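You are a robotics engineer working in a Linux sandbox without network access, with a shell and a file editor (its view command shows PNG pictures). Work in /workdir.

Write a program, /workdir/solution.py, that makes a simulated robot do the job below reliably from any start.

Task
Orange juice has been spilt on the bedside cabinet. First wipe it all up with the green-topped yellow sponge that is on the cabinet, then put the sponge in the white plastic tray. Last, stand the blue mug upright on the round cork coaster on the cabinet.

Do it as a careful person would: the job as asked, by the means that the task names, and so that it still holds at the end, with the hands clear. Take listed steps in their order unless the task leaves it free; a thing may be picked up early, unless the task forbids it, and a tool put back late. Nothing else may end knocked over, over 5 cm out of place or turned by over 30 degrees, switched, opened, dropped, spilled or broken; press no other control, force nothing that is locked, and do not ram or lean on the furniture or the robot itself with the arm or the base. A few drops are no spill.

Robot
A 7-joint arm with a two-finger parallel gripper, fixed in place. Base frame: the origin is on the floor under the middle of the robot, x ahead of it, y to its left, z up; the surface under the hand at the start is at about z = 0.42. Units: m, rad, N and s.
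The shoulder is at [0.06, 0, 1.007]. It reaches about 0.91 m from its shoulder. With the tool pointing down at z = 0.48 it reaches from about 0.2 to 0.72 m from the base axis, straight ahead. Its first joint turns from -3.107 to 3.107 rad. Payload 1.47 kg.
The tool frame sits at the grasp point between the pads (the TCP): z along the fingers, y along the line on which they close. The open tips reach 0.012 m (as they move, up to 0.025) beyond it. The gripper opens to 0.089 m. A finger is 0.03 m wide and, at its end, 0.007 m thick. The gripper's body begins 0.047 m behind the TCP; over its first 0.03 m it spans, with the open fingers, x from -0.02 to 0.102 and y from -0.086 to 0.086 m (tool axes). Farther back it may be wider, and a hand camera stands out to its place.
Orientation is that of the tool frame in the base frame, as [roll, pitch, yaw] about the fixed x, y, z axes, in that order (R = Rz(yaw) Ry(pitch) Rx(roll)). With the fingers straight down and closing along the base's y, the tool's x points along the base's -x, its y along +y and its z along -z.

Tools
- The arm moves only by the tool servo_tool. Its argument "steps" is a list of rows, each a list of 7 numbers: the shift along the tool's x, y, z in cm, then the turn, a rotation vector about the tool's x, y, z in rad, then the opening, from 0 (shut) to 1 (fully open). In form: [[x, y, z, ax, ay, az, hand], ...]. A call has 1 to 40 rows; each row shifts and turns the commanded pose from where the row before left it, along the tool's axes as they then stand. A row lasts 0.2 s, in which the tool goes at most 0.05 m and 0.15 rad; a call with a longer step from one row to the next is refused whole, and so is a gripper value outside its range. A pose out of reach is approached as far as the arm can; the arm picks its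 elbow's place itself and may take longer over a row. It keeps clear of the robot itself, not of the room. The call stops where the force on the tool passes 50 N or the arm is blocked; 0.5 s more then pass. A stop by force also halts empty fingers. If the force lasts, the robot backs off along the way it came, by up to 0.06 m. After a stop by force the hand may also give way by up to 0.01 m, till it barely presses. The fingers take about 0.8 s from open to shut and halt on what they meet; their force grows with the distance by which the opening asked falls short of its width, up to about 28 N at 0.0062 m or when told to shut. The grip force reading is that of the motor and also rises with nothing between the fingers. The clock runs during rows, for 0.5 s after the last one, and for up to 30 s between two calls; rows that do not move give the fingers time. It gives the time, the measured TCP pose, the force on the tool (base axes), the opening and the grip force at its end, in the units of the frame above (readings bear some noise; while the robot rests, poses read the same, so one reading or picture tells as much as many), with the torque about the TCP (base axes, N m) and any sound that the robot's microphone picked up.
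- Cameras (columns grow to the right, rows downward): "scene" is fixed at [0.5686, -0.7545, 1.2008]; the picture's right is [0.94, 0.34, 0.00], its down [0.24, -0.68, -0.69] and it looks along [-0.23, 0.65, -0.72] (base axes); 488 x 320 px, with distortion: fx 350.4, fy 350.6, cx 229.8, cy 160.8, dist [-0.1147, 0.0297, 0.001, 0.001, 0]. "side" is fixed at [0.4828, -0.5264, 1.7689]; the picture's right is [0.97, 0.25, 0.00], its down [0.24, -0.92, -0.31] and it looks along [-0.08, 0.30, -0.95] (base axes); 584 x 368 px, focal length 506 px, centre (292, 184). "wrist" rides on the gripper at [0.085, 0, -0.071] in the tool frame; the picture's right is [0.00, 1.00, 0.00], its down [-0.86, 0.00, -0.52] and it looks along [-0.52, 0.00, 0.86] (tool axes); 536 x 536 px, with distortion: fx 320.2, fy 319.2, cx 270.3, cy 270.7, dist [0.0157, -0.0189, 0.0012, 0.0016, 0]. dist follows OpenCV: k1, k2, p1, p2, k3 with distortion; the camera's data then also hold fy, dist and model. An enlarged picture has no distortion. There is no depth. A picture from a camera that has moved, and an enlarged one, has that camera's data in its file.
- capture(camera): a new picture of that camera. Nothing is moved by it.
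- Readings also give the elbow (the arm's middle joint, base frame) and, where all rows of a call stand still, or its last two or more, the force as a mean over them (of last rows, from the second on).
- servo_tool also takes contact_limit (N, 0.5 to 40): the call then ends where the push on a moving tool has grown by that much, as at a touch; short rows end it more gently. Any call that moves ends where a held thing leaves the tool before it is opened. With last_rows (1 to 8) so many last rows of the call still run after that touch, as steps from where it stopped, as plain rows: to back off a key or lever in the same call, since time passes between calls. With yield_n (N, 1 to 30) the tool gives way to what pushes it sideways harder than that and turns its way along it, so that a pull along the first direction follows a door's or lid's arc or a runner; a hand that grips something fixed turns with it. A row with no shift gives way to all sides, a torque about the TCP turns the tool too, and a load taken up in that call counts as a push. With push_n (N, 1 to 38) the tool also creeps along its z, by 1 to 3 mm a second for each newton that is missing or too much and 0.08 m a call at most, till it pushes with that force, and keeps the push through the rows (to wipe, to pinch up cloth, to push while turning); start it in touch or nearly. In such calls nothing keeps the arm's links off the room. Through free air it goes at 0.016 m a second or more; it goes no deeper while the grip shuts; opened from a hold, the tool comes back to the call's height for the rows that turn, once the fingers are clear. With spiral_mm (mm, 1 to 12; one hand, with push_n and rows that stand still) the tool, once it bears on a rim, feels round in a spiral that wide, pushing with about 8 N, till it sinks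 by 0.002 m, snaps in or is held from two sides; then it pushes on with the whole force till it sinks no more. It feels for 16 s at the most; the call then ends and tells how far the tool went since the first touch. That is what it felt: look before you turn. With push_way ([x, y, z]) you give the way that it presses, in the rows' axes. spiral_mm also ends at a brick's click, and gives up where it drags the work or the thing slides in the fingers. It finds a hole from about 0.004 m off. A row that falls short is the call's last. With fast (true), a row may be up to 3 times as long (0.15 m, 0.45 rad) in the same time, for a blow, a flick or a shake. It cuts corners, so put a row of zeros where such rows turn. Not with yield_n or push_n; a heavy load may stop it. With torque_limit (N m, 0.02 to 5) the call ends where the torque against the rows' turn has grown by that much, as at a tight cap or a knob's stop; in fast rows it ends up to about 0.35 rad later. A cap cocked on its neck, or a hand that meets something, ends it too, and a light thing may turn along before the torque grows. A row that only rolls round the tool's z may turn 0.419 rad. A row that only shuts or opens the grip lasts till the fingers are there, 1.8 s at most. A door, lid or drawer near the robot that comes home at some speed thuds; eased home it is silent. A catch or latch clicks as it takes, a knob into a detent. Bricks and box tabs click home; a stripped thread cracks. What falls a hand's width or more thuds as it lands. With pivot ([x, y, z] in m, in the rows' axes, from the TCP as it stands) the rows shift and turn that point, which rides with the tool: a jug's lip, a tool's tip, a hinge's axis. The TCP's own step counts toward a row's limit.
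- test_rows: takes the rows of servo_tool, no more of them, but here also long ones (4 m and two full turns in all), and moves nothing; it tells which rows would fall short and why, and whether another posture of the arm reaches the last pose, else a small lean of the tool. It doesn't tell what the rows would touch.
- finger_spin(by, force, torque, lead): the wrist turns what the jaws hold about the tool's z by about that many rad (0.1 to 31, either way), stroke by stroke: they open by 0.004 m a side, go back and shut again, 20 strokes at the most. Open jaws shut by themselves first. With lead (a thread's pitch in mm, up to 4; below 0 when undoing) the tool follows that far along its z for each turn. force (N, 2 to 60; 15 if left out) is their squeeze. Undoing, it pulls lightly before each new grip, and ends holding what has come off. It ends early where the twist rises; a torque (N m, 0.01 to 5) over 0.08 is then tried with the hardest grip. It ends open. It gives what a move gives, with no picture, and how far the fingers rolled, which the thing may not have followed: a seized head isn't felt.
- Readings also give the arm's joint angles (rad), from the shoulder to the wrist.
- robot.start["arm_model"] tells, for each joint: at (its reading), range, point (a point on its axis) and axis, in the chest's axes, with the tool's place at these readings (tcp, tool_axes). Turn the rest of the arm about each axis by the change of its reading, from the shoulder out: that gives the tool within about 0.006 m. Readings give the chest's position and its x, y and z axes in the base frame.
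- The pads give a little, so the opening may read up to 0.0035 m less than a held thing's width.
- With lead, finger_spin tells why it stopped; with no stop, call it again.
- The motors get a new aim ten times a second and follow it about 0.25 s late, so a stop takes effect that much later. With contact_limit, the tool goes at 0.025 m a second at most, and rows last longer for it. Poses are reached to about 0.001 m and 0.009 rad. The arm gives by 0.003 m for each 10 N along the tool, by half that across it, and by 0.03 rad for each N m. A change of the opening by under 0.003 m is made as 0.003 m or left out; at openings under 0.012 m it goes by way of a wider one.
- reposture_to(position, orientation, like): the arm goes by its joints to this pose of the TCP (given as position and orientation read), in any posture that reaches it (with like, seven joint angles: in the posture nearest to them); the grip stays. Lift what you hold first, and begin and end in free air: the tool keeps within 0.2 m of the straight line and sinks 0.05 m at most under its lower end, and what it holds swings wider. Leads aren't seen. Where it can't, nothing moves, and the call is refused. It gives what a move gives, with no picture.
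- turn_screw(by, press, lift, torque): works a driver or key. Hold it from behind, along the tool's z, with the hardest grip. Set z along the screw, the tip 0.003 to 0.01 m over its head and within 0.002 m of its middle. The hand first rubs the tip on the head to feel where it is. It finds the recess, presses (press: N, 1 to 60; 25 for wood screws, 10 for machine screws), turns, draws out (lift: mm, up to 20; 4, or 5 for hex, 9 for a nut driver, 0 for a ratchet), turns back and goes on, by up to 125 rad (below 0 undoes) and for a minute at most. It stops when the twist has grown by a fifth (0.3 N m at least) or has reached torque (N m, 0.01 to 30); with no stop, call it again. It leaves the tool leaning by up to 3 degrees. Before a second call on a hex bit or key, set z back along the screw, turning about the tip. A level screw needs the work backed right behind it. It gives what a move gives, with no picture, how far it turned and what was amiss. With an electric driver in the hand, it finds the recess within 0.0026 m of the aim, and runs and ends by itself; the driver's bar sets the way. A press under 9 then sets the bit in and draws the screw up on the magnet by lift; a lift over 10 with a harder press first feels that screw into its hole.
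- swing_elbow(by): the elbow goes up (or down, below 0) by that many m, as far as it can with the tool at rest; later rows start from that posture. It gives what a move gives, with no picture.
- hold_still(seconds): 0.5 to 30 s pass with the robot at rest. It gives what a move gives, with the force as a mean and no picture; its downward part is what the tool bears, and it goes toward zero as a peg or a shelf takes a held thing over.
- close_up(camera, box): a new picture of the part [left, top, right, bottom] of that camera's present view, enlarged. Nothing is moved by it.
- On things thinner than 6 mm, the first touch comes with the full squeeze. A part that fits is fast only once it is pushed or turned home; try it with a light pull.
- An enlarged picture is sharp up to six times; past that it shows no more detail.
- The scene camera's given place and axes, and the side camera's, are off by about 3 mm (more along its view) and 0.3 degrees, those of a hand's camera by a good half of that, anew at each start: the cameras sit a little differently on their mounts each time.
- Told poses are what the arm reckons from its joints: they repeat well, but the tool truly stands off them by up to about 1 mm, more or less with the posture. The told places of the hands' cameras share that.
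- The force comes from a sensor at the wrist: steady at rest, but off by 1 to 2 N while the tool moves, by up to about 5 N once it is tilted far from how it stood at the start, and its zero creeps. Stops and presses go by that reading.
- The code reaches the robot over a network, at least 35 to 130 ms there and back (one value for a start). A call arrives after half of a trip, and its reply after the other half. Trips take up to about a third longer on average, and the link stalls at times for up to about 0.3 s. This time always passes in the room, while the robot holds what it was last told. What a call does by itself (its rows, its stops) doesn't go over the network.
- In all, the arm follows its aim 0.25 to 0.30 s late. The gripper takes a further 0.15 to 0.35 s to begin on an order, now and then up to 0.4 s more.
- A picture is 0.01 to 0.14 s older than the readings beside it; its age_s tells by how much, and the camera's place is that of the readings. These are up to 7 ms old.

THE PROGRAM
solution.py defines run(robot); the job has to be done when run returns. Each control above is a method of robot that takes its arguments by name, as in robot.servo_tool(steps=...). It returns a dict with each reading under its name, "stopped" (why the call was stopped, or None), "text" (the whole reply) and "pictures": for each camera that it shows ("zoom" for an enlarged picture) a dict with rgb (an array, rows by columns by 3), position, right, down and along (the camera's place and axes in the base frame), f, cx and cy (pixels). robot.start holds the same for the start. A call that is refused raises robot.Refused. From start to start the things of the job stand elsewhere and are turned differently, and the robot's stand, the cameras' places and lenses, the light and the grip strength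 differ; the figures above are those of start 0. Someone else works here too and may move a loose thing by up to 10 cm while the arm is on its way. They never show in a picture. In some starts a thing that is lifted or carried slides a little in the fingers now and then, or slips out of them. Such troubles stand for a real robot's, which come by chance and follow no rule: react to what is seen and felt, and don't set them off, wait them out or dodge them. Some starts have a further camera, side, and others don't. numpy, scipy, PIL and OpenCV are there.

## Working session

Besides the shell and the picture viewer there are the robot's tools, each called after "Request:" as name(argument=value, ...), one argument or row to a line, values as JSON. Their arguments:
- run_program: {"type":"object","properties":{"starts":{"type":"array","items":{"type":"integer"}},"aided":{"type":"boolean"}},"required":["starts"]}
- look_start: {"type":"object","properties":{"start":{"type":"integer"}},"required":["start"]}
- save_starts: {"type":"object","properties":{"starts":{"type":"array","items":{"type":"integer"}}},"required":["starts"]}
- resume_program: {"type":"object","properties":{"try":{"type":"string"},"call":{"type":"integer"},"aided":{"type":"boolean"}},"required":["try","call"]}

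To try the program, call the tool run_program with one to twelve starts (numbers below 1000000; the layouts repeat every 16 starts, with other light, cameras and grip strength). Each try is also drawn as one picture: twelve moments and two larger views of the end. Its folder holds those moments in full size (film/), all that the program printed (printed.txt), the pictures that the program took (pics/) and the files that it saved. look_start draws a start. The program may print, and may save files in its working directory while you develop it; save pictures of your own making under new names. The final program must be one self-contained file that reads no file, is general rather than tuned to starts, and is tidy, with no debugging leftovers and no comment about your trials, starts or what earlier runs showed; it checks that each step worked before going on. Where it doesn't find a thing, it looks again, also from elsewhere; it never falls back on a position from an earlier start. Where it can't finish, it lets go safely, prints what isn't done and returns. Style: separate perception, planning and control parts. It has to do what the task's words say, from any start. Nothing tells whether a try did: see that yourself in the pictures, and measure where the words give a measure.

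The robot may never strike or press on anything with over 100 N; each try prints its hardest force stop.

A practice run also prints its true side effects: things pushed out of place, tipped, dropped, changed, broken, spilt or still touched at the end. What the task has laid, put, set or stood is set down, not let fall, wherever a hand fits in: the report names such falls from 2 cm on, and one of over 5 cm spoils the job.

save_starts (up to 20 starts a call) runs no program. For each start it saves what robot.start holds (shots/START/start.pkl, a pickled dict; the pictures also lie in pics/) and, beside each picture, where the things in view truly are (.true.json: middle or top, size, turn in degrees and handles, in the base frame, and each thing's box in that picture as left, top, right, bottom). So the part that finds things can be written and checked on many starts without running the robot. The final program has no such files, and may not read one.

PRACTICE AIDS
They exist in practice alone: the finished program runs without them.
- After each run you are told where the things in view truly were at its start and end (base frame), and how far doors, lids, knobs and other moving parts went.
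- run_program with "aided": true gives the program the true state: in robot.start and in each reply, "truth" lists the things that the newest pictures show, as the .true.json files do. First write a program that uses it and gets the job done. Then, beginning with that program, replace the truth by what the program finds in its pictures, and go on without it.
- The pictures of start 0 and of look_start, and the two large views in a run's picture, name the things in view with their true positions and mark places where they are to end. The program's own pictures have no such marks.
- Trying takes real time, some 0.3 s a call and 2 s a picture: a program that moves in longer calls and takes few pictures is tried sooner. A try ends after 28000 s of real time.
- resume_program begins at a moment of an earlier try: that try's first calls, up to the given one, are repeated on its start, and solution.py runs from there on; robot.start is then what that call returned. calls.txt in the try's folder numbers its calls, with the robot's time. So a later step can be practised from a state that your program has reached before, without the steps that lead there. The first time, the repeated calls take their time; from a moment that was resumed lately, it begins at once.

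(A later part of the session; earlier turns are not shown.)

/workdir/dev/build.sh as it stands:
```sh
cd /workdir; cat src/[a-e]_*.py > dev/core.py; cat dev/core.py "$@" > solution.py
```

```bash
cd /workdir && cat src/d_control* src/e_job*
```

```text
# ======================================================================================
# Control: the arm, the gripper and the cameras
# ======================================================================================

TRAVEL_Z, CARRY_Z = 0.6, 0.525
ROWS_PER_CALL, ROWS_PER_LEG = 40, 5
WIPE_STRIDE = 0.015


class Arm:
    """Takes the tool through poses of the cabinet's frame, and knows what it holds."""

    def __init__(self, robot):
        self.robot, self.readings = robot, robot.start
        self.room = Room(Place())
        self.asked_opening = FULL_OPENING
        self.thing = self.hold = None

    @property
    def pose(self):
        """The measured pose; its heading tells which way round the wrist is twisted."""
        cabinet, joints = self.room.cabinet, self.readings["joint angles"]
        rotation = about_z(-cabinet.yaw) @ Rotation.from_euler("xyz", self.readings["orientation"]).as_matrix()
        pose = Pose.of(cabinet.inward(self.readings["position"]), rotation)
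        twisted = self.room.azimuth(pose) - joints[4] - joints[6]
        return replace(pose, heading=twisted + wrap(pose.heading - twisted))

    @property
    def opening(self):
        return min(self.readings["opening"], FULL_OPENING)

    @property
    def load(self):
        """Points on what the hand holds, in the tool's frame."""
        return self.hold.inward(self.thing.shape) if self.thing else np.empty((0, 3))

    @property
    def shape(self):
        return np.vstack([hand_shape(self.opening), self.load])

    def grips(self, thing):
        """Whether the fingers bear on something as wide as that thing."""
        return abs(self.opening - thing.width) < 0.006 and self.readings["grasp_force"] > 2.5

    def raised(self, pose):
        """The pose at the height at which the load passes over all that is on the cabinet."""
        return pose.shifted(dz=CARRY_Z - pose.outward(self.load)[:, 2].min())

    def look(self, camera="wrist"):
        """A new picture, with the hand marked as hiding what is behind it."""
        view, pose = View(self.robot.capture(camera=camera)["pictures"][camera], self.room.cabinet), self.pose
        for side in (-1, 1):
            view.hide(pose.outward(finger_shape(self.opening, side) * (1.3, 1.0, 1.0) + (0, 0, 0.003)))
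        if camera != "wrist":
            view.hide(pose.outward(HAND_BODY))
        return view

    def follow(self, start, poses, **options):
        """Run through closely spaced poses, a row for each; gives the reason if the robot stops short."""
        rows = []
        for last, pose in zip([start] + poses, poses):
            shift = last.rotation.T @ (pose.position - last.position)
            turn = Rotation.from_matrix(last.rotation.T @ pose.rotation).as_rotvec()
            rows.append([float(value) for value in (*(100 * shift), *turn, self.asked_opening / FULL_OPENING)])
        for first in range(0, len(rows), ROWS_PER_CALL):
            self.readings = self.robot.servo_tool(steps=rows[first:first + ROWS_PER_CALL], **options)
            if self.readings["stopped"]:
                return self.readings["stopped"]
        return None

    def move(self, *goals, stride=0.03):
        """Go through free air along straight lines."""
        start = self.pose
        poses = through([start, *goals], stride, 0.13)
        stop = self.follow(start, poses + poses[-1:] * 2)
        if stop:
            raise Setback(f"the arm {stop}")
        if np.abs(self.pose.outward(np.eye(3) * 0.1) - goals[-1].outward(np.eye(3) * 0.1)).max() > 0.012:
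            raise Setback("the arm did not get where it was sent")

    def straighten(self):
        """Where there is room for it, untwist the arm about the joints whose axes have come into line.

        That keeps the elbow the right way round and the wrist's housing turned towards the shoulder.
        """
        worst = math.inf
        for _ in range(6):
            joints = np.array(self.readings["joint angles"])
            twists = joints[[2, 4]] * (abs(joints[1]) < 0.45, 1.0)
            last, worst = worst, np.abs(twists).max()
            if not SWIVEL_LIMIT < worst < last - 0.1 or self.room.gap(self.pose.outward(self.shape)) < 0.035:
                return
            joints[[2, 4]] -= np.clip(twists, -0.7, 0.7)
            joints[[0, 6]] += np.clip(twists, -0.7, 0.7)
            try:
                self.readings = self.robot.reposture_to(position=self.readings["position"], like=np.clip(joints, -3.05, 3.05).tolist(),
                                                        orientation=self.readings["orientation"])
            except self.robot.Refused:
                return
            if self.readings["stopped"]:
                raise Setback(f"the arm {self.readings['stopped']}")

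    def travel(self, goal, height=TRAVEL_Z):
        """Go by a planned route, in legs so short that the arm cannot twist far before it is straightened."""
        route = plan_route(self.room, self.pose, goal, self.shape, height)
        poses = through([self.pose, *route], 0.029, 0.125)
        for first in range(0, len(poses), ROWS_PER_LEG):
            self.move(*poses[first:first + ROWS_PER_LEG])
            self.straighten()

    def feel(self, goal, force):
        """Go slowly towards the goal; tells whether something is in the way, felt twice with that force."""
        for _ in range(2):
            start = self.pose
            poses = between(start, replace(goal, heading=start.heading + wrap(goal.heading - start.heading)), 0.004, 0.03)
            if not self.follow(start, poses + poses[-1:], contact_limit=force):
                return False
        return True

    def grip(self, opening):
        self.asked_opening = opening
        pose = self.pose
        self.follow(pose, [pose] * 3)

    def release(self):
        self.thing = self.hold = None
        self.grip(FULL_OPENING)

    def rub(self, corners, force):
        """Press straight down with a steady force and slide through the given poses."""
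        start = self.pose
        poses = through([start] + [pose.at(start.z) for pose in corners], WIPE_STRIDE, 0.1)
        stop = self.follow(start, [start] * 4 + poses + poses[-1:], push_n=force, push_way=(-start.rotation[2]).tolist())
        if stop:
            raise Setback(f"the wiping {stop}")


# ======================================================================================
# The job
# ======================================================================================

OVERVIEW = Pose(0.0, 0.26, 0.8, math.pi / 2)
# Points of the cabinet to look at in a search, each with the heading to look from.
LOOKOUTS = [((0.0, 0.24), 0.5 * math.pi), ((0.0, 0.0), 0.0), ((-0.06, -0.26), 0.0),
            ((-0.06, -0.24), -0.5 * math.pi), ((0.06, 0.26), 0.0), ((-0.08, 0.26), 0.8 * math.pi)]
LOOK_Z = 0.71
WIPE_FORCE = 5.0
ATTEMPTS = 8


class Job:
    """The steps of the job.  Each one checks its result, and can be begun afresh after a setback."""

    def __init__(self, robot):
        self.robot, self.arm = robot, Arm(robot)
        self.spill = self.wet = None
        self.sponge_laid = self.mug_tried = False
        self.wiped = self.sponge_stowed = self.mug_stood = False

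    @property
    def room(self):
        return self.arm.room

    # ---------------------------------------------------------------- looking

    def look_at(self, target, ahead=-0.03, heading=None):
        """Go to where the hand's camera has a point of the cabinet well in sight, and take a picture."""
        arm = self.arm
        like = arm.pose if heading is None else replace(arm.pose, heading=heading)
        arm.travel(plan_view(self.room, target, LOOK_Z, 0.05 if arm.thing else ahead, arm.shape, like))
        return arm.look()

    def search(self, name, finder, near=None):
        """Look for a thing near where it is thought to be, and then from one lookout after another."""
        for target, heading in ([(near.xy, None)] if near else []) + LOOKOUTS:
            found = finder(self.look_at(target, heading=heading))
            if found is not None:
                return found
        raise Setback(f"the {name} is nowhere to be seen")

    def look_for_tray(self, near):
        self.room.tray = self.search("tray", lambda view: find_tray([view], self.room.tray), near)

    def sponge_in(self, view):
        sponge = find_sponge(view)
        return sponge and find_sponge(view, self.room.floor(sponge))

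    def mug_in(self, view):
        rough = spot_mug(view)
        return rough and find_mug(view, self.room.floor(rough))

    def coaster_in(self, view, least_share=0.35):
        view.hide(standing(TRAY_SHAPE * 1.04, self.room.tray))
        if self.arm.thing:
            view.hide(self.arm.pose.outward(self.arm.hold.inward(MUG_BODY * (1.08, 1.08, 1.0))))
        return find_coaster(view, least_share)

    def juice_in(self, view):
        """The wet points in a view and the map of what is in sight, with the known things left out."""
        arm, room = self.arm, self.room
        for shape, place in ((TRAY_SHAPE * 1.04, room.tray), (COASTER_SHAPE * 1.15, room.coaster),
                             (SPONGE_SHAPE * 1.15, room.sponge)):
            if place:
                view.hide(standing(shape, place))
        if arm.thing:
            view.hide(arm.pose.outward(arm.load * 1.2))
        return find_juice(view, self.spill)

    def get_bearings(self):
        """Find the cabinet, by way of the tray that stands in its middle, and then what is on it."""
        arm = self.arm
        arm.room = Room(Place())
        tray = find_tray([arm.look(camera) for camera in self.robot.start["pictures"]])
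        if tray is None:
            arm.move(replace(arm.pose, z=OVERVIEW.z, heading=wrap(arm.pose.heading + 0.7)))
            raise Setback("the tray is nowhere to be seen")
        arm.room = Room(tray if unit(tray.yaw) @ tray.xy > 0 else replace(tray, yaw=wrap(tray.yaw + math.pi)))
        arm.straighten()
        arm.travel(OVERVIEW)
        cabinet = find_cabinet([arm.look()], Place()) or self.search("cabinet", lambda view: find_cabinet([view], Place()))
        room = arm.room = Room(self.room.cabinet.compose(cabinet))
        view = arm.look()
        room.tray = find_tray([view], Place()) or self.search("tray", lambda view: find_tray([view], Place()))
        room.coaster = find_coaster(view) or self.search("coaster", find_coaster)
        room.sponge, room.mug = self.sponge_in(view), self.mug_in(view)

        def spill_in(view):
            wet = self.juice_in(view)[0]
            return wet if len(wet) else None

        spill = spill_in(view)
        self.spill = self.wet = self.search("spill", spill_in) if spill is None else spill

    # ---------------------------------------------------------------- taking and setting down

    def reach_round(self, thing, goal, short=0.0):
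        """Feel the open fingers forward to the goal, or to so far short of it; where one lands on an edge, try beside it."""
        arm = self.arm
        for aside in (0.0, 0.003, -0.003):
            if aside:
                back = goal.inward(arm.pose.position) * (1.0, 0.0, 1.0) + (0.0, aside, -0.006)
                arm.move(goal.shifted(*(goal.rotation @ back)))
            if not arm.feel(goal.stepped(aside), 4.0) or np.linalg.norm(arm.pose.position - goal.position) < short:
                return
        raise Setback(f"the fingers met something at the {thing.name}")

    def close_in(self, thing, place, hold, stages, refind):
        """Lower the open fingers round a thing, and look at it anew from each stage above the hold."""
        arm, planned, floor = self.arm, place, self.room.floor(place)
        arm.travel(hold.on(place, floor).shifted(dz=stages[0]))
        for stage in (*stages[1:], 0.0):
            place = refind(arm.look())
            if place is None or place.distance(planned) > 0.008 or abs(place.yaw - planned.yaw) > 0.12:
                raise Setback(f"the {thing.name} is not where it was")
            self.reach_round(thing, hold.on(place, floor).shifted(dz=stage))

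    def check_hold(self):
        """Make sure that the thing is still in the hand, and note how far the mug has slid in the fingers."""
        arm = self.arm
        thing = arm.thing
        if not arm.grips(thing):
            arm.release()
            raise Setback(f"the {thing.name} is not in the hand")
        hold = measure_hold(arm.look(), arm.pose, arm.hold) if thing is MUG else None
        if hold and np.linalg.norm(hold.position - arm.hold.position) > 0.007:
            arm.hold = hold

    def hover(self, spot, stand_off=0.0):
        """Carry the load to above the spot, or to so far short of it, as the hand's camera sees it."""
        arm = self.arm
        landing, _ = plan_landing(self.room, spot, arm.hold, arm.thing.bulges, arm.pose)
        goal = arm.raised(landing).shifted(*(-stand_off * unit(landing.heading)))
        goal = self.room.eased(goal, arm.shape, 0.03 + stand_off)
        arm.travel(goal, goal.z)
        self.check_hold()

    def set_down(self, spot):
        """Lower the load from where it hovers until it stands on the spot, let go and rise."""
        arm, room = self.arm, self.room
        for stage, leeway in ((0.045, 0.01), (0.02, 0.003), (-0.015, 0.0)):
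            landing, cost = plan_landing(room, spot, arm.hold, arm.thing.bulges, arm.pose, np.radians((-5, 0, 5)))
            if cost > NO_ROOM:
                raise Setback(f"there is no room to set the {arm.thing.name} down")
            goal = landing.shifted(dz=stage)
            touched = arm.feel(room.eased(goal, arm.shape, leeway) if leeway else goal, arm.thing.touch)
            self.check_hold()
            if touched:
                break
        if not touched or arm.pose.outward(arm.load)[:, 2].min() > room.floor(spot) + arm.thing.sag:
            raise Setback(f"the {arm.thing.name} did not come down on its place")
        arm.release()
        if arm.feel(arm.pose.shifted(dz=0.05), 6.0):
            raise Setback("the fingers are caught")

    def park(self, retakes):
        """Set the load down on a free place."""
        arm = self.arm
        place = plan_free_place(self.room, arm.thing, arm.hold, retakes)
        goal = arm.raised(arm.hold.on(place, TOP_Z))
        arm.travel(goal, goal.z)
        self.check_hold()
        self.set_down(place)

    # ---------------------------------------------------------------- the sponge

    def take_sponge(self):
        arm, room = self.arm, self.room
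        sponge = room.sponge = self.search("sponge", self.sponge_in, room.sponge)
        hold, opening = plan_sponge_hold(room, sponge, self.wet)

        def refind(view):
            seen = self.sponge_in(view)
            return seen and replace(seen, yaw=sponge.yaw + wrap(2 * (seen.yaw - sponge.yaw)) / 2)

        arm.asked_opening = opening
        self.close_in(SPONGE, sponge, hold, (0.095, 0.045), refind)
        arm.grip(SPONGE_HOLD_OPENING)
        arm.thing, arm.hold, room.sponge = SPONGE, replace(hold, y=0.0, roll=0.0), None
        pose = arm.pose
        arm.move(pose.shifted(dz=0.04), replace(pose, z=pose.z + 0.08, roll=0.0), stride=0.02)
        self.check_hold()

    def juice_left(self):
        """The points that are still wet; what is hidden or in shadow is looked at again from another side."""
        unseen, wet = self.spill, []
        for heading in (None, 0.5 * math.pi, 0.0, math.pi):
            points, top = self.juice_in(self.look_at((unseen.min(0) + unseen.max(0)) / 2, heading=heading))
            wet.append(points)
            unseen = unseen[~top.seen[top.cells(unseen)]]
            if len(unseen) < 0.01 * len(self.spill):
                break
        if len(unseen) > 0.3 * len(self.spill):
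            raise Setback("a part of the spill is out of sight")
        return np.vstack(wet)

    def wipe_up(self):
        arm = self.arm
        if not arm.thing:
            self.take_sponge()
        corners = plan_strokes(self.room, self.wet, arm.hold, arm.shape, arm.pose)
        arm.travel(corners[0].shifted(dz=0.035), CARRY_Z + SPONGE_HOLD_HEIGHT)
        self.check_hold()
        if not arm.feel(corners[0].shifted(dz=-0.01), SPONGE.touch):
            raise Setback("the sponge did not come down on the cabinet")
        arm.rub(corners[1:] + corners[-2::-1] + corners[1:], WIPE_FORCE)
        wet = self.juice_left()
        if len(wet):
            self.wet, self.spill = wet, np.vstack([self.spill, wet])
            raise Setback("some juice is left")
        self.wet, self.wiped = None, True

    def stow_sponge(self):
        arm, room = self.arm, self.room
        self.sponge_stowed = False
        if not self.sponge_laid:
            if not arm.thing:
                self.take_sponge()
            self.hover(room.tray)
            tray = find_tray([arm.look("scene")], room.tray)
            if tray is None or tray.distance(room.tray) > 0.025:
                self.look_for_tray(tray or room.tray)
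                self.hover(room.tray)
            self.set_down(room.tray)
            self.sponge_laid = True
        room.sponge = self.search("sponge", spot_sponge, room.tray)
        self.sponge_stowed = self.sponge_laid = room.in_tray(room.sponge)
        if not self.sponge_stowed:
            raise Setback("the sponge is not in the tray")

    # ---------------------------------------------------------------- the mug

    def lift_mug(self, thing, hold):
        arm = self.arm
        arm.grip(0.0)
        arm.thing, arm.hold = thing, hold
        self.check_hold()
        arm.move(*plan_lift(self.room, arm.pose, arm.raised(arm.pose), arm.shape), stride=0.015)
        self.check_hold()

    def take_mug(self, mug):
        arm, room = self.arm, self.room
        floor, room.mug = room.floor(mug), None
        hold = plan_mug_hold(room, mug, plan_mug_spot(room, room.coaster))

        def refind(view):
            seen = find_rim(view, mug, floor)
            return seen and replace(seen, yaw=mug.yaw)

        self.close_in(MUG, mug, hold, (0.09, 0.055), refind)
        self.lift_mug(MUG, hold)

    def take_fallen_mug(self, mug, views):
        arm = self.arm
        for _ in range(3):
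            hold, arm.asked_opening, width = plan_righting_hold(self.room, mug)
            arm.travel(mug.compose(hold).stepped(ahead=-0.08))
            views.append(arm.look())
            planned, mug = mug, fit_mug(views, Place(*mug.outward(MUG_MIDDLE)[:2]))
            if mug is None:
                break
            if np.abs(mug.outward(MUG_SHAPE) - planned.outward(MUG_SHAPE)).max() < 0.02:
                self.reach_round(MUG, mug.compose(hold), short=0.008)
                self.lift_mug(replace(MUG, width=width, sag=0.03), hold)
                return
        raise Setback("the mug is not where it was")

    def right_mug(self):
        """Make sure that the mug stands upright.  Where it has to be, it is first laid where there is more room."""
        arm, room = self.arm, self.room
        room.mug = None
        self.look_for_tray(room.tray)
        for _ in range(3):
            near = self.search("mug", spot_mug, spot_mug(arm.look("scene")))
            views = [self.look_at(near.xy, heading=heading) for heading in (-0.5 * math.pi, 0.0, 0.5 * math.pi)]
            rims = [rim for rim in map(self.mug_in, views) if rim]
            mug = fit_mug(views, rims[0] if rims else near)
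            if mug is None:
                raise Setback("the mug is not to be seen on the cabinet")
            if mug.rotation[2, 2] > 0.5 and any(a.distance(b) < 0.006 for a, b in itertools.combinations(rims, 2)):
                return
            self.take_fallen_mug(mug, views)
            if can_stand_up(arm.hold):
                self.park(UPRIGHT_HOLDS)
            else:
                arm.thing, arm.hold = plan_lying(arm.thing, arm.hold)
                self.park(LYING_HOLDS)
        raise Setback("the mug does not stand upright")

    def stand_mug(self):
        arm, room = self.arm, self.room
        if arm.thing is not MUG:
            if self.mug_tried:
                self.let_go()
                self.right_mug()
                self.stow_sponge()
            self.mug_tried = True
            self.take_mug(self.search("mug", self.mug_in, spot_mug(arm.look("scene"))))
        self.hover(room.coaster, stand_off=0.05)
        room.coaster = (self.coaster_in(arm.look()) or self.coaster_in(arm.look("scene"), 0.6)
                        or self.search("coaster", self.coaster_in, room.coaster))
        spot = plan_mug_spot(room, room.coaster)
        if plan_landing(room, spot, arm.hold, HANDLE_SHAPE, arm.pose)[1] > NO_ROOM:
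            self.park(UPRIGHT_HOLDS)
            raise Setback("the mug has to be taken with another hold")
        self.hover(spot)
        self.set_down(spot)
        view = self.look_at(spot.xy)
        mug = find_rim(view, spot, room.floor(spot))
        view.hide(standing(MUG_BODY * (1.06, 1.06, 1.0), mug or spot, room.floor(spot)))
        room.coaster = self.coaster_in(view, 0.2) or room.coaster
        if mug is None or mug.distance(room.coaster) > COASTER_RADIUS - MUG_RADIUS + 0.002:
            raise Setback("the mug does not stand on the coaster")
        self.mug_stood = True

    # ---------------------------------------------------------------- setbacks

    def recover(self):
        """Rise into free air, and see whether the hand still holds its load."""
        arm = self.arm
        with suppress(Setback):
            if arm.thing:
                self.check_hold()
        height = max(arm.pose.z, TRAVEL_Z - 0.02)
        if arm.pose.z < height:
            arm.feel(arm.pose.at(height), 8.0)
        if arm.pose.z < height - 0.01:
            arm.feel(replace(arm.pose, x=arm.pose.x / 2, z=height), 8.0)

    def persist(self, step):
        """Run a step until it has worked, or else end with an empty hand; tells whether it has worked."""
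        for _ in range(ATTEMPTS):
            try:
                step()
                return True
            except (Setback, self.robot.Refused) as setback:
                print("Setback:", setback)
                self.recover()
        self.let_go()
        return False

    def let_go(self):
        """Set down what the hand holds: on a free place if that works, else on what is below it."""
        arm = self.arm
        with suppress(Setback, self.robot.Refused):
            if arm.thing:
                self.park([arm.hold])
        if arm.thing:
            arm.feel(arm.pose.at(TOP_Z + 0.02), arm.thing.touch)
            arm.release()
        self.recover()


def run(robot):
    job = Job(robot)
    if job.persist(job.get_bearings):
        for step in (job.wipe_up, job.stow_sponge, job.stand_mug):
            job.persist(step)
    results = {"wiping up the juice": job.wiped, "putting the sponge in the tray": job.sponge_stowed,
               "standing the mug on the coaster": job.mug_stood}
    if all(results.values()):
        print("Done: the juice is wiped up, the sponge is in the tray and the mug stands on the coaster.")
    else:
        print("Not done:", "; ".join(name for name, done in results.items() if not done))
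```

```bash
cd /workdir && cat dev/log.py dev/drop.py dev/summ.py dev/brief.py dev/ev.py dev/ed.py dev/lk.py
```

```text
# ---- development logging ----
_run = run
_LOG = []
def _print(*a): _LOG.append(' '.join(str(x) for x in a))
import builtins
def print(*a):
    _print("PRINT", *a); builtins.print(*[str(x)[:130] for x in a])
def _fk(model, q, chest=(0,0,1.007)):
    P=np.array(model['point'],float)+chest; A=np.array(model['axis'],float)
    for i in range(7):
        R=Rotation.from_rotvec(A[i]*(q[i]-model['at'][i])).as_matrix()
        P[i+1:]=(P[i+1:]-P[i])@R.T+P[i]; A[i+1:]=A[i+1:]@R.T
    return P,A
def _wrist_gap(model, q, room):
    P,A=_fk(model,q); a=A[5]; u=A[4]; v=np.cross(a,u)
    pts=np.array([P[5]+a*t+0.045*(math.cos(k)*u+math.sin(k)*v) for t in (-0.078,-0.01,0.055) for k in np.arange(8)*math.pi/4])
    return room.gap(room.cabinet.inward(pts))
class _Spy:
    def __init__(self, robot):
        self._r = robot; self.start = robot.start; self.Refused = robot.Refused; self.n = 0; self.pics = []; self.seen = {}
        self.note(robot.start)
    def note(self, r):
        for t in r.get("truth") or []:
            c = t.get("centre") or t.get("top")
            if c is None: continue
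            o = self.seen.get(t["name"])
            if o is None or np.linalg.norm(np.subtract(o, c)) > 0.004:
                if o is not None:
                    a = _JOB[0].arm; rel = a.pose.inward(a.room.cabinet.inward(c))
                    held = a.thing is not None and a.thing.name == t["name"]
                    _print("      truth" if held else "      MOVED", t["name"], np.round(a.room.cabinet.inward(c), 3).tolist(), t.get("yaw"), "tilt", t.get("tilt"))
                self.seen[t["name"]] = c
    def __getattr__(self, name):
        f = getattr(self._r, name)
        def g(**k):
            import inspect
            st = [x.function for x in inspect.stack()[1:8] if x.function not in ("follow", "run", "g", "persist", "<module>", "<listcomp>")]
            who = "<".join(st[:3])
            try: r = f(**k)
            except self.Refused as e:
                _print("REFUSED", who, name, str(e)[:200]); raise
            self.n += 1
            if "position" in r:
                a = _JOB[0].arm; old = a.readings; a.readings = r; p = a.pose; a.readings = old
                w = _wrist_gap(self.start["arm_model"], r["joint angles"], a.room)
                _print(f"{self.n} t{r['time']:.0f} {who} n{len(k.get('steps', []))} [{p.x:.3f} {p.y:.3f} {p.z:.3f} h{math.degrees(p.heading):.0f} l{p.lean:.2f}] o{r['opening']:.4f} g{r['grasp_force']:.0f} F{np.round(r['ft_force'], 1).tolist()} J{np.round(r['joint angles'], 1).tolist()} W{w:.3f}", (r["stopped"] or "")[:70])
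                if "short" in r["text"] or "sound" in r["text"] or "heard" in r["text"]: _print("     TEXT", " | ".join(l for l in r["text"].split("\n") if "short" in l or "sound" in l or "heard" in l)[:300])
            else:
                a = _JOB[0].arm
                _print(f"{self.n} {who} {k.get('camera')}", "" if a.hold is None else "hold " + str(np.round(astuple(a.hold), 3).tolist()))
                if r.get("pictures"): self.pics.append((self.n, who, r["pictures"], r.get("truth"), {x: y for x, y in a.readings.items() if x not in ("truth", "pictures")}, astuple(a.room.cabinet), None if a.hold is None else astuple(a.hold)))
            self.note(r)
            return r
        return g
_JOB = []
_init = Job.__init__
def _i(self, robot): _init(self, robot); _JOB[:] = [self]
Job.__init__ = _i
def run(robot):
    import pickle
    spy = _Spy(robot)
    try: _run(spy)
    finally:
        pickle.dump(spy.pics, open("looks.pkl", "wb")); open("log.txt", "w").write("\n".join(_LOG) + "\n")

# ---- development: deliberate drops ----
import random
_DROPS = [1]
_follow = Arm.follow
_STATE = {"left": None}
def _follow2(self, start, poses, **options):
    if self.thing is MUG and _DROPS[0] > 0 and not options and len(poses) > 3:
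        if _STATE["left"] is None:
            rnd = random.Random(int(abs(self.robot.start["joint angles"][0] * 1000 + self.robot.start["position"][1] * 1e4)) + _DROPS[0] + _SEED)
            _STATE["left"] = rnd.randint(*_RANGE)
        if _STATE["left"] < len(poses) - 2:
            k = _STATE["left"]; _DROPS[0] -= 1; _STATE["left"] = None
            rows = []
            for i, (last, pose) in enumerate(zip([start] + poses, poses)):
                shift = last.rotation.T @ (pose.position - last.position)
                turn = Rotation.from_matrix(last.rotation.T @ pose.rotation).as_rotvec()
                rows.append([float(v) for v in (*(100 * shift), *turn, 0.0 if i < k else 1.0)])
            self.readings = self.robot.servo_tool(steps=rows[:min(k + 6, 40)])
            self.readings = self.robot.hold_still(seconds=1.5)
            self.asked_opening = FULL_OPENING
            print("DROPPED near", np.round(poses[k].position, 3))
            return "let it fall"
        _STATE["left"] -= len(poses) - 2
    return _follow(self, start, poses, **options)
Arm.follow = _follow2
def _skip(self):
    self.wet, self.wiped = None, True
Job.wipe_up = _skip
_SEED, _RANGE = 3, (4, 36)
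import sys,re,glob
for d in sorted(glob.glob(f'runs/{sys.argv[1]}_*'), key=lambda d:int(d.split('start')[1])):
    try: L=open(d+'/log.txt').read().split('\n')
    except Exception as e: print(d,'no log'); continue
    W=[(float(m.group(1)),l.split()[0]) for l in L if (m:=re.search(r' W(-?[\d.]+)',l)) and 'get_bearings' not in l]
    J=[abs(eval(m.group(1))[4]) for l in L if (m:=re.search(r' J(\[[^\]]*\])',l))]
    print(d,'minW',min(W),'maxJ5',max(J),'straighten',sum('straighten' in l for l in L))
    last=None; prev=""; shown=0
    for l in L:
        if l[:1].isdigit(): prev=l.split()[0]
        if l.startswith('PRINT') and 'Done' not in l or 'REFUSED' in l or 'TEXT' in l or ('stopped' in l and 'as much as' not in l and 'changed by as' not in l and 'changed by' not in l) or 'MOVED' in l and 'grip<' not in pl: shown+=1; shown<=8 and print('   @'+prev,l.strip()[:200])
        m=re.search(r'hold (\[.*\])',l)
        if m:
            if last and m.group(1)!=last and eval(m.group(1))[2]>0.04 and eval(last)[2]>0.04: print('   @'+prev,'hold',last,'->',m.group(1))
            last=m.group(1)
        if not l.startswith('      '): pl=l
import sys,re,glob,numpy as np
for d in sorted(glob.glob(f'runs/{sys.argv[1]}_*'), key=lambda d:int(d.split('start')[1])):
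    L=open(d+'/log.txt').read().split('\n')
    R=[(float(m.group(2)),eval(m.group(1)),l.split()[0]) for l in L if (m:=re.search(r' J(\[[^\]]*\]) W(-?[\d.]+)',l)) and 'get_bearings' not in l][4:]
    A=np.array([r[1] for r in R]); w=min(R,key=lambda r:r[0]); i=np.abs(A[:,4]).argmax()
    print(d,'minW',w[0],'@'+w[2],'maxJ5',A[i,4],'@'+R[i][2],'J6',A[:,5].min(),'J3',np.abs(A[:,2]).max(),'straighten',sum('straighten' in l for l in L),'refused',sum('REFUSED' in l for l in L))
import sys,re,glob
for d in sorted(glob.glob(f'runs/{sys.argv[1]}_*'), key=lambda d:int(d.split('start')[1])):
    L=open(d+'/log.txt').read().split('\n'); on=False; print(d)
    W=min((float(m.group(1)),l.split()[0]) for l in L if (m:=re.search(r' W(-?[\d.]+)',l)) and 'get_bearings' not in l); print('   minW',W)
    k=0; prev=''
    for l in L:
        if l[:1].isdigit(): prev=l.split()[0]
        on|='DROPPED' in l
        if on and ('grip<' in l or 'PRINT' in l or 'MOVED' in l and 'cloth' not in l or 'TEXT' in l or 'REFUSED' in l or 'stopped' in l and 'set_down' not in l):
            l=re.sub(r' J\[.*?\]','',l).replace('_follow2<','').replace('stopped in row','stop').replace(': the force on the tool changed by as much as was asked','')
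            k+=1
            if k<int(sys.argv[2] if len(sys.argv)>2 else 24): print('  ',l.strip()[:130])
def sub(path, old, new, count=1):
    path='src/'+path+'.py'; s=open(path).read(); assert s.count(old)>=1, (path, old); open(path,'w').write(s.replace(old,new,count))
def swap(path, start, end, new):
    path='src/'+path+'.py'; s=open(path).read(); a=s.index(start); b=s.index(end,a) if end else len(s); open(path,'w').write(s[:a]+new+s[b:])
import sys,glob,pickle; sys.path.insert(0,'dev')
from geo import *; from core import *
def poseof(st,cab):
    return Pose.of(cab.inward(st['position']),about_z(-cab.yaw)@Rotation.from_euler('xyz',st['orientation']).as_matrix())
class Look:
    def __init__(s,run,rec):
        s.run=run; s.n,s.who,p,s.truth,s.st,c=rec[:6]; s.hold=Pose(*rec[6]) if len(rec)>6 and rec[6] else None
        s.cab=Place(*c); s.cam=list(p)[0]; s.pic=p[s.cam]; s.pose=poseof(s.st,s.cab)
    @property
    def view(s):
        v=View(s.pic,s.cab); op=min(s.st['opening'],FULL_OPENING)
        for side in (-1,1): v.hide(s.pose.outward(finger_shape(op, side) * (1.3, 1.0, 1.0) + (0, 0, 0.003)))
        if s.cam!='wrist': v.hide(s.pose.outward(HAND_BODY))
        return v
    def thing(s,name):
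        c=[t for t in s.truth or [] if t['name']==name]
        return ([t for t in c if 'centre' in t] or c or [None])[0]
    def true(s,name):
        t=s.thing(name)
        if t is None: return None
        c=np.array(t.get('centre') or t.get('top')); yaw=np.radians(t.get('yaw') or 0)
        if name=='mug': c=c-0.019*np.array([*unit(yaw),0])
        p=s.cab.inward(c); return Place(p[0],p[1],wrap(yaw-s.cab.yaw)),p[2]
    def img(s,g=0.7): return (255*(np.asarray(s.pic['rgb'])/255)**g).astype(np.uint8)[:,:,::-1].copy()
def looks(pat):
    for d in sorted(glob.glob(f'runs/{pat}')):
        if os.path.exists(d+'/looks.pkl'):
            for rec in pickle.load(open(d+'/looks.pkl','rb')): yield Look(d[5:],rec)
def dots(im,v,P,col=(0,0,255),r=2):
    for u in v.project(P): cv2.circle(im,(int(u[0]),int(u[1])),r,col,-1)
    return im
def sheet(items,cols=4,w=400,out='dev/o.png'):
    T=[]
    for name,im in items:
        s=w/max(im.shape[:2]); im=cv2.resize(im,None,fx=s,fy=s,interpolation=cv2.INTER_AREA); c=np.zeros((w,w,3),np.uint8); c[:im.shape[0],:im.shape[1]]=im[:w,:w]
        cv2.putText(c,name,(4,16),0,0.5,(0,255,255),1); T.append(c)
    while len(T)%cols: T.append(np.zeros((w,w,3),np.uint8))
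    cv2.imwrite(out,np.vstack([np.hstack(T[i:i+cols]) for i in range(0,len(T),cols)]))
```

```bash
cd /workdir && sh dev/build.sh dev/log.py && python3 -c "import ast;ast.parse(open('solution.py').read())" && awk 'length>120{print FILENAME":"FNR": "length}' src/*.py; python3 -m pyflakes dev/core.py 2>&1 | head
```

```text
src/b_percept.py:118: 127
src/b_percept.py:185: 125
src/b_percept.py:250: 128
src/b_percept.py:341: 124
src/b_percept.py:364: 132
src/c_plan.py:17: 128
src/c_plan.py:20: 125
src/c_plan.py:31: 125
src/c_plan.py:136: 135
src/c_plan.py:189: 122
src/c_plan.py:191: 123
src/c_plan.py:200: 130
src/c_plan.py:207: 128
src/c_plan.py:243: 157
src/c_plan.py:254: 121
src/c_plan.py:269: 122
src/c_plan.py:293: 128
src/c_plan.py:320: 122
src/c_plan.py:321: 124
src/d_control.py:97: 135
src/d_control.py:116: 122
src/d_control.py:134: 121
src/e_job.py:84: 123
src/e_job.py:101: 125
python3.13: No module named pyflakes
```

Request:
run_program(
  starts=[1,2,3,7,10,14],
  aided=true,
)

```text
start 1: the program ran to its end; ended at 220 s after 112 calls; force stops 0; side effects: none; picture: runs/025_start1/film.png
truly, at the start (base frame, m): sponge middle [0.53, 0.1, 0.436]; white plastic tray middle [0.5, -0.09, 0.45], turned -90.0 degrees; mug middle [0.37, -0.398, 0.467], turned -90.0 degrees; coaster top [0.645, 0.239, 0.426], turned 8.0 degrees; checked cloth middle [0.506, -0.096, 0.429], its own corners [[0.418, 0.008, 0.427], [0.409, -0.011, 0.429], [0.461, 0.008, 0.426], [0.453, 0.014, 0.432]], 26% lying open; fan switch middle [0.687, -0.102, 0.553], turned to -7.0 degrees (shut -7.0, open 7.0); reading light switch middle [0.687, -0.077, 0.553], turned to -7.0 degrees (shut -7.0, open 7.0); bed light switch middle [0.687, -0.051, 0.553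], turned to 7.0 degrees (shut -7.0, open 7.0); sofa light switch middle [0.687, -0.026, 0.553], turned to 7.0 degrees (shut -7.0, open 7.0); room light switch middle [0.687, 0.0, 0.553], turned to 7.0 degrees (shut -7.0, open 7.0); telephone line plug middle [0.686, -0.134, 0.523], turned -90.0 degrees; coiled handset cord middle [0.464, -0.297, 0.43]; telephone handset middle [0.588, -0.313, 0.466], turned -88.0 degrees; telephone line cord middle [0.655, -0.217, 0.435]; star key middle [0.523, -0.363, 0.45], slid to -0.0 (shut 0.0, open 0.002); seven key middle [0.539, -0.362, 0.451], slid to -0.0 (shut 0.0, open 0.002)
truly, at the end (base frame, m): sponge middle [0.496, -0.083, 0.444]; white plastic tray middle [0.5, -0.09, 0.45], turned -90.0 degrees; mug middle [0.62, 0.238, 0.473], turned 172.0 degrees; coaster top [0.645, 0.239, 0.426], turned 8.0 degrees; room light switch middle [0.687, 0.0, 0.553], turned to 7.0 degrees (shut -7.0, open 7.0); sofa light switch middle [0.687, -0.026, 0.553], turned to 7.0 degrees (shut -7.0, open 7.0); bed light switch middle [0.687, -0.051, 0.553], turned to 7.0 degrees (shut -7.0, open 7.0); reading light switch middle [0.687, -0.077, 0.553], turned to -7.0 degrees (shut -7.0, open 7.0); fan switch middle [0.687, -0.102, 0.553], turned to -7.0 degrees (shut -7.0, open 7.0); coaster middle [0.645, 0.239, 0.423], turned 8.0 degrees; checked cloth middle [0.506, -0.096, 0.429], its own corners [[0.418, 0.009, 0.427], [0.408, -0.011, 0.428], [0.461, 0.008, 0.426], [0.453, 0.014, 0.432]], 26% lying open; telephone line cord middle [0.655, -0.217, 0.435]
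truly, parts that move: fan switch turns from -7 (shut) to 7 (open) degrees: -7 at the start, -7 to -7 on the way, -7 at the end; reading light switch turns from -7 (shut) to 7 (open) degrees: -7 at the start, -7 to -7 on the way, -7 at the end; bed light switch turns from -7 (shut) to 7 (open) degrees: 7 at the start, 7 to 7 on the way, 7 at the end; sofa light switch turns from -7 (shut) to 7 (open) degrees: 7 at the start, 7 to 7 on the way, 7 at the end; room light switch turns from -7 (shut) to 7 (open) degrees: 7 at the start, 7 to 7 on the way, 7 at the end; star key slides from 0 (shut) to 2 (open) mm: -0 at the start, -0 to -0 on the way, -0 at the end; seven key slides from 0 (shut) to 2 (open) mm: -0 at the start, -0 to -0 on the way, -0 at the end; four key slides from 0 (shut) to 2 (open) mm: -0 at the start, -0 to -0 on the way, -0 at the end
Done: the juice is wiped up, the sponge is in the tray and the mug stands on the coaster.

start 2: the program ran to its end; ended at 213 s after 107 calls; force stops 0; side effects: none; picture: runs/025_start2/film.png
truly, at the start (base frame, m): sponge middle [0.48, 0.1, 0.436]; white plastic tray middle [0.45, -0.09, 0.45], turned -90.0 degrees; mug middle [0.32, -0.398, 0.467], turned -90.0 degrees; coaster top [0.579, 0.163, 0.426], turned 94.0 degrees; room light switch middle [0.637, 0.0, 0.553], turned to 7.0 degrees (shut -7.0, open 7.0); sofa light switch middle [0.637, -0.026, 0.553], turned to 7.0 degrees (shut -7.0, open 7.0); bed light switch middle [0.637, -0.051, 0.553], turned to 7.0 degrees (shut -7.0, open 7.0); reading light switch middle [0.637, -0.077, 0.553], turned to -7.0 degrees (shut -7.0, open 7.0); fan switch middle [0.637, -0.102, 0.553], turned to -7.0 degrees (shut -7.0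, open 7.0); checked cloth middle [0.456, -0.096, 0.429], its own corners [[0.368, 0.008, 0.427], [0.359, -0.011, 0.429], [0.411, 0.008, 0.426], [0.403, 0.014, 0.432]], 26% lying open; coaster middle [0.579, 0.163, 0.423], turned 94.0 degrees
truly, at the end (base frame, m): sponge middle [0.445, -0.082, 0.444]; white plastic tray middle [0.45, -0.09, 0.45], turned -90.0 degrees; mug middle [0.569, 0.181, 0.473], turned 120.0 degrees; coaster top [0.579, 0.163, 0.426], turned 94.0 degrees; room light switch middle [0.637, 0.0, 0.553], turned to 7.0 degrees (shut -7.0, open 7.0); sofa light switch middle [0.637, -0.026, 0.553], turned to 7.0 degrees (shut -7.0, open 7.0); coaster middle [0.579, 0.163, 0.423], turned 94.0 degrees; bed light switch middle [0.637, -0.051, 0.553], turned to 7.0 degrees (shut -7.0, open 7.0); reading light switch middle [0.637, -0.077, 0.553], turned to -7.0 degrees (shut -7.0, open 7.0); fan switch middle [0.637, -0.102, 0.553], turned to -7.0 degrees (shut -7.0, open 7.0); telephone line plug middle [0.636, -0.134, 0.523], turned -90.0 degrees; checked cloth middle [0.456, -0.096, 0.429], its own corners [[0.368, 0.009, 0.427], [0.359, -0.011, 0.428], [0.411, 0.008, 0.426], [0.403, 0.014, 0.432]], 26% lying open
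truly, parts that move: room light switch turns from -7 (shut) to 7 (open) degrees: 7 at the start, 7 to 7 on the way, 7 at the end; sofa light switch turns from -7 (shut) to 7 (open) degrees: 7 at the start, 7 to 7 on the way, 7 at the end; bed light switch turns from -7 (shut) to 7 (open) degrees: 7 at the start, 7 to 7 on the way, 7 at the end; reading light switch turns from -7 (shut) to 7 (open) degrees: -7 at the start, -7 to -7 on the way, -7 at the end; fan switch turns from -7 (shut) to 7 (open) degrees: -7 at the start, -7 to -7 on the way, -7 at the end; upper bedside drawer slides from 0 (shut) to 260 (open) mm: 0 at the start, 0 to 0 on the way, 0 at the end; zero key slides from 0 (shut) to 2 (open) mm: -0 at the start, -0 to -0 on the way, -0 at the end; four key slides from 0 (shut) to 2 (open) mm: -0 at the start, -0 to -0 on the way, -0 at the end
Done: the juice is wiped up, the sponge is in the tray and the mug stands on the coaster.

start 3: the program ran to its end; ended at 219 s after 108 calls; force stops 0; side effects: none; picture: runs/025_start3/film.png
truly, at the start (base frame, m): sponge middle [0.41, 0.552, 0.436]; white plastic tray middle [0.523, 0.396, 0.45], turned -45.0 degrees; mug middle [0.674, 0.097, 0.467], turned -55.0 degrees; coaster top [0.34, 0.674, 0.426], turned 102.0 degrees
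truly, at the end (base frame, m): sponge middle [0.516, 0.394, 0.444]; white plastic tray middle [0.523, 0.396, 0.45], turned -45.0 degrees; mug middle [0.342, 0.696, 0.473], turned 80.0 degrees; coaster top [0.34, 0.674, 0.426], turned 102.0 degrees; coaster middle [0.34, 0.674, 0.423], turned 102.0 degrees; room light switch middle [0.592, 0.592, 0.553], turned to 7.0 degrees (shut -7.0, open 7.0); sofa light switch middle [0.61, 0.574, 0.553], turned to 7.0 degrees (shut -7.0, open 7.0); bed light switch middle [0.628, 0.556, 0.553], turned to 7.0 degrees (shut -7.0, open 7.0); reading light switch middle [0.646, 0.538, 0.553], turned to -7.0 degrees (shut -7.0, open 7.0); fan switch middle [0.664, 0.52, 0.553], turned to -7.0 degrees (shut -7.0, open 7.0); checked cloth middle [0.532, 0.397, 0.429], its own corners [[0.395, 0.408, 0.427], [0.402, 0.388, 0.428], [0.426, 0.438, 0.426], [0.416, 0.437, 0.432]], 26% lying open
truly, parts that move: room light switch turns from -7 (shut) to 7 (open) degrees: 7 at the start, 7 to 7 on the way, 7 at the end; sofa light switch turns from -7 (shut) to 7 (open) degrees: 7 at the start, 7 to 7 on the way, 7 at the end; bed light switch turns from -7 (shut) to 7 (open) degrees: 7 at the start, 7 to 7 on the way, 7 at the end; reading light switch turns from -7 (shut) to 7 (open) degrees: -7 at the start, -7 to -7 on the way, -7 at the end; fan switch turns from -7 (shut) to 7 (open) degrees: -7 at the start, -7 to -7 on the way, -7 at the end; lower bedside drawer slides from 0 (shut) to 260 (open) mm: 0 at the start, 0 to 0 on the way, 0 at the end; four key slides from 0 (shut) to 2 (open) mm: -0 at the start, -0 to -0 on the way, -0 at the end; one key slides from 0 (shut) to 2 (open) mm: -0 at the start, -0 to -0 on the way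, -0 at the end
Done: the juice is wiped up, the sponge is in the tray and the mug stands on the coaster.

start 7: the program ran to its end; ended at 190 s after 98 calls; force stops 0; side effects: none; picture: runs/025_start7/film.png
truly, at the start (base frame, m): sponge middle [0.53, 0.1, 0.436]; white plastic tray middle [0.5, -0.09, 0.45], turned -90.0 degrees; mug middle [0.362, -0.408, 0.467], turned -164.0 degrees; coaster top [0.541, 0.218, 0.426], turned 86.0 degrees; room light switch middle [0.687, 0.0, 0.553], turned to 7.0 degrees (shut -7.0, open 7.0); sofa light switch middle [0.687, -0.026, 0.553], turned to 7.0 degrees (shut -7.0, open 7.0); bed light switch middle [0.687, -0.051, 0.553], turned to 7.0 degrees (shut -7.0, open 7.0); reading light switch middle [0.687, -0.077, 0.553], turned to -7.0 degrees (shut -7.0, open 7.0); fan switch middle [0.687, -0.102, 0.553], turned to -7.0 degrees (shut -7.0, open 7.0); telephone line plug middle [0.686, -0.134, 0.523], turned -90.0 degrees; checked cloth middle [0.506, -0.096, 0.429], its own corners [[0.418, 0.008, 0.427], [0.409, -0.011, 0.429], [0.461, 0.008, 0.426], [0.453, 0.014, 0.432]], 26% lying open; coaster middle [0.541, 0.218, 0.423], turned 86.0 degrees
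truly, at the end (base frame, m): sponge middle [0.499, -0.084, 0.444]; white plastic tray middle [0.5, -0.09, 0.45], turned -90.0 degrees; mug middle [0.525, 0.211, 0.473], turned -159.0 degrees; coaster top [0.541, 0.218, 0.426], turned 86.0 degrees; coaster middle [0.541, 0.218, 0.423], turned 86.0 degrees; room light switch middle [0.687, 0.0, 0.553], turned to 7.0 degrees (shut -7.0, open 7.0); sofa light switch middle [0.687, -0.026, 0.553], turned to 7.0 degrees (shut -7.0, open 7.0); bed light switch middle [0.687, -0.051, 0.553], turned to 7.0 degrees (shut -7.0, open 7.0); reading light switch middle [0.687, -0.077, 0.553], turned to -7.0 degrees (shut -7.0, open 7.0); fan switch middle [0.687, -0.102, 0.553], turned to -7.0 degrees (shut -7.0, open 7.0); checked cloth middle [0.506, -0.096, 0.429], its own corners [[0.418, 0.008, 0.427], [0.409, -0.011, 0.428], [0.461, 0.008, 0.426], [0.453, 0.014, 0.432]], 26% lying open
truly, parts that move: room light switch turns from -7 (shut) to 7 (open) degrees: 7 at the start, 7 to 7 on the way, 7 at the end; sofa light switch turns from -7 (shut) to 7 (open) degrees: 7 at the start, 7 to 7 on the way, 7 at the end; bed light switch turns from -7 (shut) to 7 (open) degrees: 7 at the start, 7 to 7 on the way, 7 at the end; reading light switch turns from -7 (shut) to 7 (open) degrees: -7 at the start, -7 to -7 on the way, -7 at the end; fan switch turns from -7 (shut) to 7 (open) degrees: -7 at the start, -7 to -7 on the way, -7 at the end; upper bedside drawer slides from 0 (shut) to 260 (open) mm: 0 at the start, 0 to 0 on the way, 0 at the end; lower bedside drawer slides from 0 (shut) to 260 (open) mm: 0 at the start, 0 to 0 on the way, 0 at the end; eight key slides from 0 (shut) to 2 (open) mm: -0 at the start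, -0 to -0 on the way, -0 at the end
Done: the juice is wiped up, the sponge is in the tray and the mug stands on the coaster.

start 10: the program ran to its end; ended at 220 s after 105 calls; force stops 0; side effects: none; picture: runs/025_start10/film.png
truly, at the start (base frame, m): sponge middle [0.528, 0.099, 0.436]; white plastic tray middle [0.45, -0.09, 0.45], turned -90.0 degrees; mug middle [0.309, -0.424, 0.467], turned -1.0 degrees; coaster top [0.509, 0.209, 0.426], turned 0.0 degrees; coaster middle [0.509, 0.209, 0.423], turned 0.0 degrees
truly, at the end (base frame, m): sponge middle [0.453, -0.085, 0.444]; white plastic tray middle [0.45, -0.09, 0.45], turned -90.0 degrees; mug middle [0.52, 0.192, 0.473], turned -53.0 degrees; coaster top [0.509, 0.209, 0.426], turned 0.0 degrees; room light switch middle [0.637, 0.0, 0.553], turned to 7.0 degrees (shut -7.0, open 7.0); sofa light switch middle [0.637, -0.026, 0.553], turned to 7.0 degrees (shut -7.0, open 7.0); coaster middle [0.509, 0.209, 0.423], turned 0.0 degrees; bed light switch middle [0.637, -0.051, 0.553], turned to 7.0 degrees (shut -7.0, open 7.0); reading light switch middle [0.637, -0.077, 0.553], turned to -7.0 degrees (shut -7.0, open 7.0); fan switch middle [0.637, -0.102, 0.553], turned to -7.0 degrees (shut -7.0, open 7.0); telephone line plug middle [0.636, -0.134, 0.523], turned -90.0 degrees; checked cloth middle [0.456, -0.096, 0.429], its own corners [[0.368, 0.008, 0.427], [0.359, -0.011, 0.429], [0.411, 0.008, 0.426], [0.403, 0.014, 0.432]], 26% lying open
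truly, parts that move: room light switch turns from -7 (shut) to 7 (open) degrees: 7 at the start, 7 to 7 on the way, 7 at the end; sofa light switch turns from -7 (shut) to 7 (open) degrees: 7 at the start, 7 to 7 on the way, 7 at the end; bed light switch turns from -7 (shut) to 7 (open) degrees: 7 at the start, 7 to 7 on the way, 7 at the end; reading light switch turns from -7 (shut) to 7 (open) degrees: -7 at the start, -7 to -7 on the way, -7 at the end; fan switch turns from -7 (shut) to 7 (open) degrees: -7 at the start, -7 to -7 on the way, -7 at the end; seven key slides from 0 (shut) to 2 (open) mm: -0 at the start, -0 to -0 on the way, -0 at the end; four key slides from 0 (shut) to 2 (open) mm: -0 at the start, -0 to -0 on the way, -0 at the end; star key slides from 0 (shut) to 2 (open) mm: -0 at the start, -0 to -0 on the way, -0 at the end
Done: the juice is wiped up, the sponge is in the tray and the mug stands on the coaster.

start 14: the program ran to its end; ended at 218 s after 105 calls; force stops 0; side effects: none; picture: runs/025_start14/film.png
truly, at the start (base frame, m): sponge middle [0.48, 0.1, 0.436]; white plastic tray middle [0.45, -0.09, 0.45], turned -90.0 degrees; mug middle [0.32, -0.398, 0.467], turned -90.0 degrees; coaster top [0.482, 0.234, 0.426], turned -38.0 degrees; fan switch middle [0.637, -0.102, 0.553], turned to -7.0 degrees (shut -7.0, open 7.0); reading light switch middle [0.637, -0.077, 0.553], turned to -7.0 degrees (shut -7.0, open 7.0); bed light switch middle [0.637, -0.051, 0.553], turned to 7.0 degrees (shut -7.0, open 7.0); checked cloth middle [0.456, -0.096, 0.429], its own corners [[0.368, 0.008, 0.427], [0.359, -0.011, 0.429], [0.411, 0.008, 0.426], [0.403, 0.014, 0.432]], 26% lying open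; sofa light switch middle [0.637, -0.026, 0.553], turned to 7.0 degrees (shut -7.0, open 7.0); telephone line plug middle [0.636, -0.134, 0.523], turned -90.0 degrees; room light switch middle [0.637, 0.0, 0.553], turned to 7.0 degrees (shut -7.0, open 7.0); coiled handset cord middle [0.414, -0.297, 0.43]; telephone handset middle [0.538, -0.313, 0.466], turned -88.0 degrees; telephone line cord middle [0.605, -0.217, 0.435]; star key middle [0.473, -0.363, 0.45], slid to -0.0 (shut 0.0, open 0.002); seven key middle [0.489, -0.362, 0.451], slid to -0.0 (shut 0.0, open 0.002)
truly, at the end (base frame, m): sponge middle [0.448, -0.082, 0.444]; white plastic tray middle [0.45, -0.09, 0.45], turned -90.0 degrees; mug middle [0.464, 0.232, 0.473], turned -164.0 degrees; coaster top [0.482, 0.234, 0.426], turned -38.0 degrees; coaster middle [0.482, 0.234, 0.423], turned -38.0 degrees; room light switch middle [0.637, 0.0, 0.553], turned to 7.0 degrees (shut -7.0, open 7.0); sofa light switch middle [0.637, -0.026, 0.553], turned to 7.0 degrees (shut -7.0, open 7.0); bed light switch middle [0.637, -0.051, 0.553], turned to 7.0 degrees (shut -7.0, open 7.0); reading light switch middle [0.637, -0.077, 0.553], turned to -7.0 degrees (shut -7.0, open 7.0); fan switch middle [0.637, -0.102, 0.553], turned to -7.0 degrees (shut -7.0, open 7.0); checked cloth middle [0.457, -0.096, 0.429], its own corners [[0.368, 0.008, 0.427], [0.359, -0.011, 0.428], [0.412, 0.008, 0.425], [0.403, 0.014, 0.43]], 26% lying open
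truly, parts that move: fan switch turns from -7 (shut) to 7 (open) degrees: -7 at the start, -7 to -7 on the way, -7 at the end; reading light switch turns from -7 (shut) to 7 (open) degrees: -7 at the start, -7 to -7 on the way, -7 at the end; bed light switch turns from -7 (shut) to 7 (open) degrees: 7 at the start, 7 to 7 on the way, 7 at the end; sofa light switch turns from -7 (shut) to 7 (open) degrees: 7 at the start, 7 to 7 on the way, 7 at the end; room light switch turns from -7 (shut) to 7 (open) degrees: 7 at the start, 7 to 7 on the way, 7 at the end; star key slides from 0 (shut) to 2 (open) mm: -0 at the start, -0 to -0 on the way, -0 at the end; seven key slides from 0 (shut) to 2 (open) mm: -0 at the start, -0 to -0 on the way, -0 at the end; four key slides from 0 (shut) to 2 (open) mm: -0 at the start, -0 to -0 on the way, -0 at the end
Done: the juice is wiped up, the sponge is in the tray and the mug stands on the coaster.
```

```bash
cd /workdir && python3 dev/summ.py 025 && python3 dev/brief.py 025
```

```text
runs/025_start1 minW (0.056, '79') maxJ5 0.9 straighten 10
runs/025_start2 minW (0.03, '36') maxJ5 0.5 straighten 7
runs/025_start3 minW (0.045, '74') maxJ5 0.7 straighten 6
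runs/025_start7 minW (0.034, '71') maxJ5 0.9 straighten 5
   @81 hold [0.0, 0.0, 0.062, -3.142, -0.1, 0.0] -> [0.001, -0.0, 0.101, -3.142, -0.07, 0.0]
runs/025_start10 minW (0.048, '35') maxJ5 0.9 straighten 6
   @95 hold [0.0, 0.0, 0.07, 0.0, -0.4, 0.0] -> [0.003, 0.0, 0.079, 0.0, -0.3, 0.0]
runs/025_start14 minW (0.029, '41') maxJ5 0.6 straighten 4
runs/025_start1 minW 0.056 @79 maxJ5 -0.9 @42 J6 -0.5 J3 0.7 straighten 10 refused 0
runs/025_start2 minW 0.03 @36 maxJ5 -0.5 @84 J6 -0.4 J3 0.5 straighten 7 refused 0
runs/025_start3 minW 0.045 @74 maxJ5 -0.7 @32 J6 -0.5 J3 0.8 straighten 6 refused 0
runs/025_start7 minW 0.034 @71 maxJ5 -0.9 @35 J6 -0.3 J3 0.5 straighten 5 refused 0
runs/025_start10 minW 0.048 @35 maxJ5 -0.9 @42 J6 -0.3 J3 0.8 straighten 6 refused 0
runs/025_start14 minW 0.029 @41 maxJ5 0.6 @84 J6 -0.3 J3 0.3 straighten 4 refused 0
```

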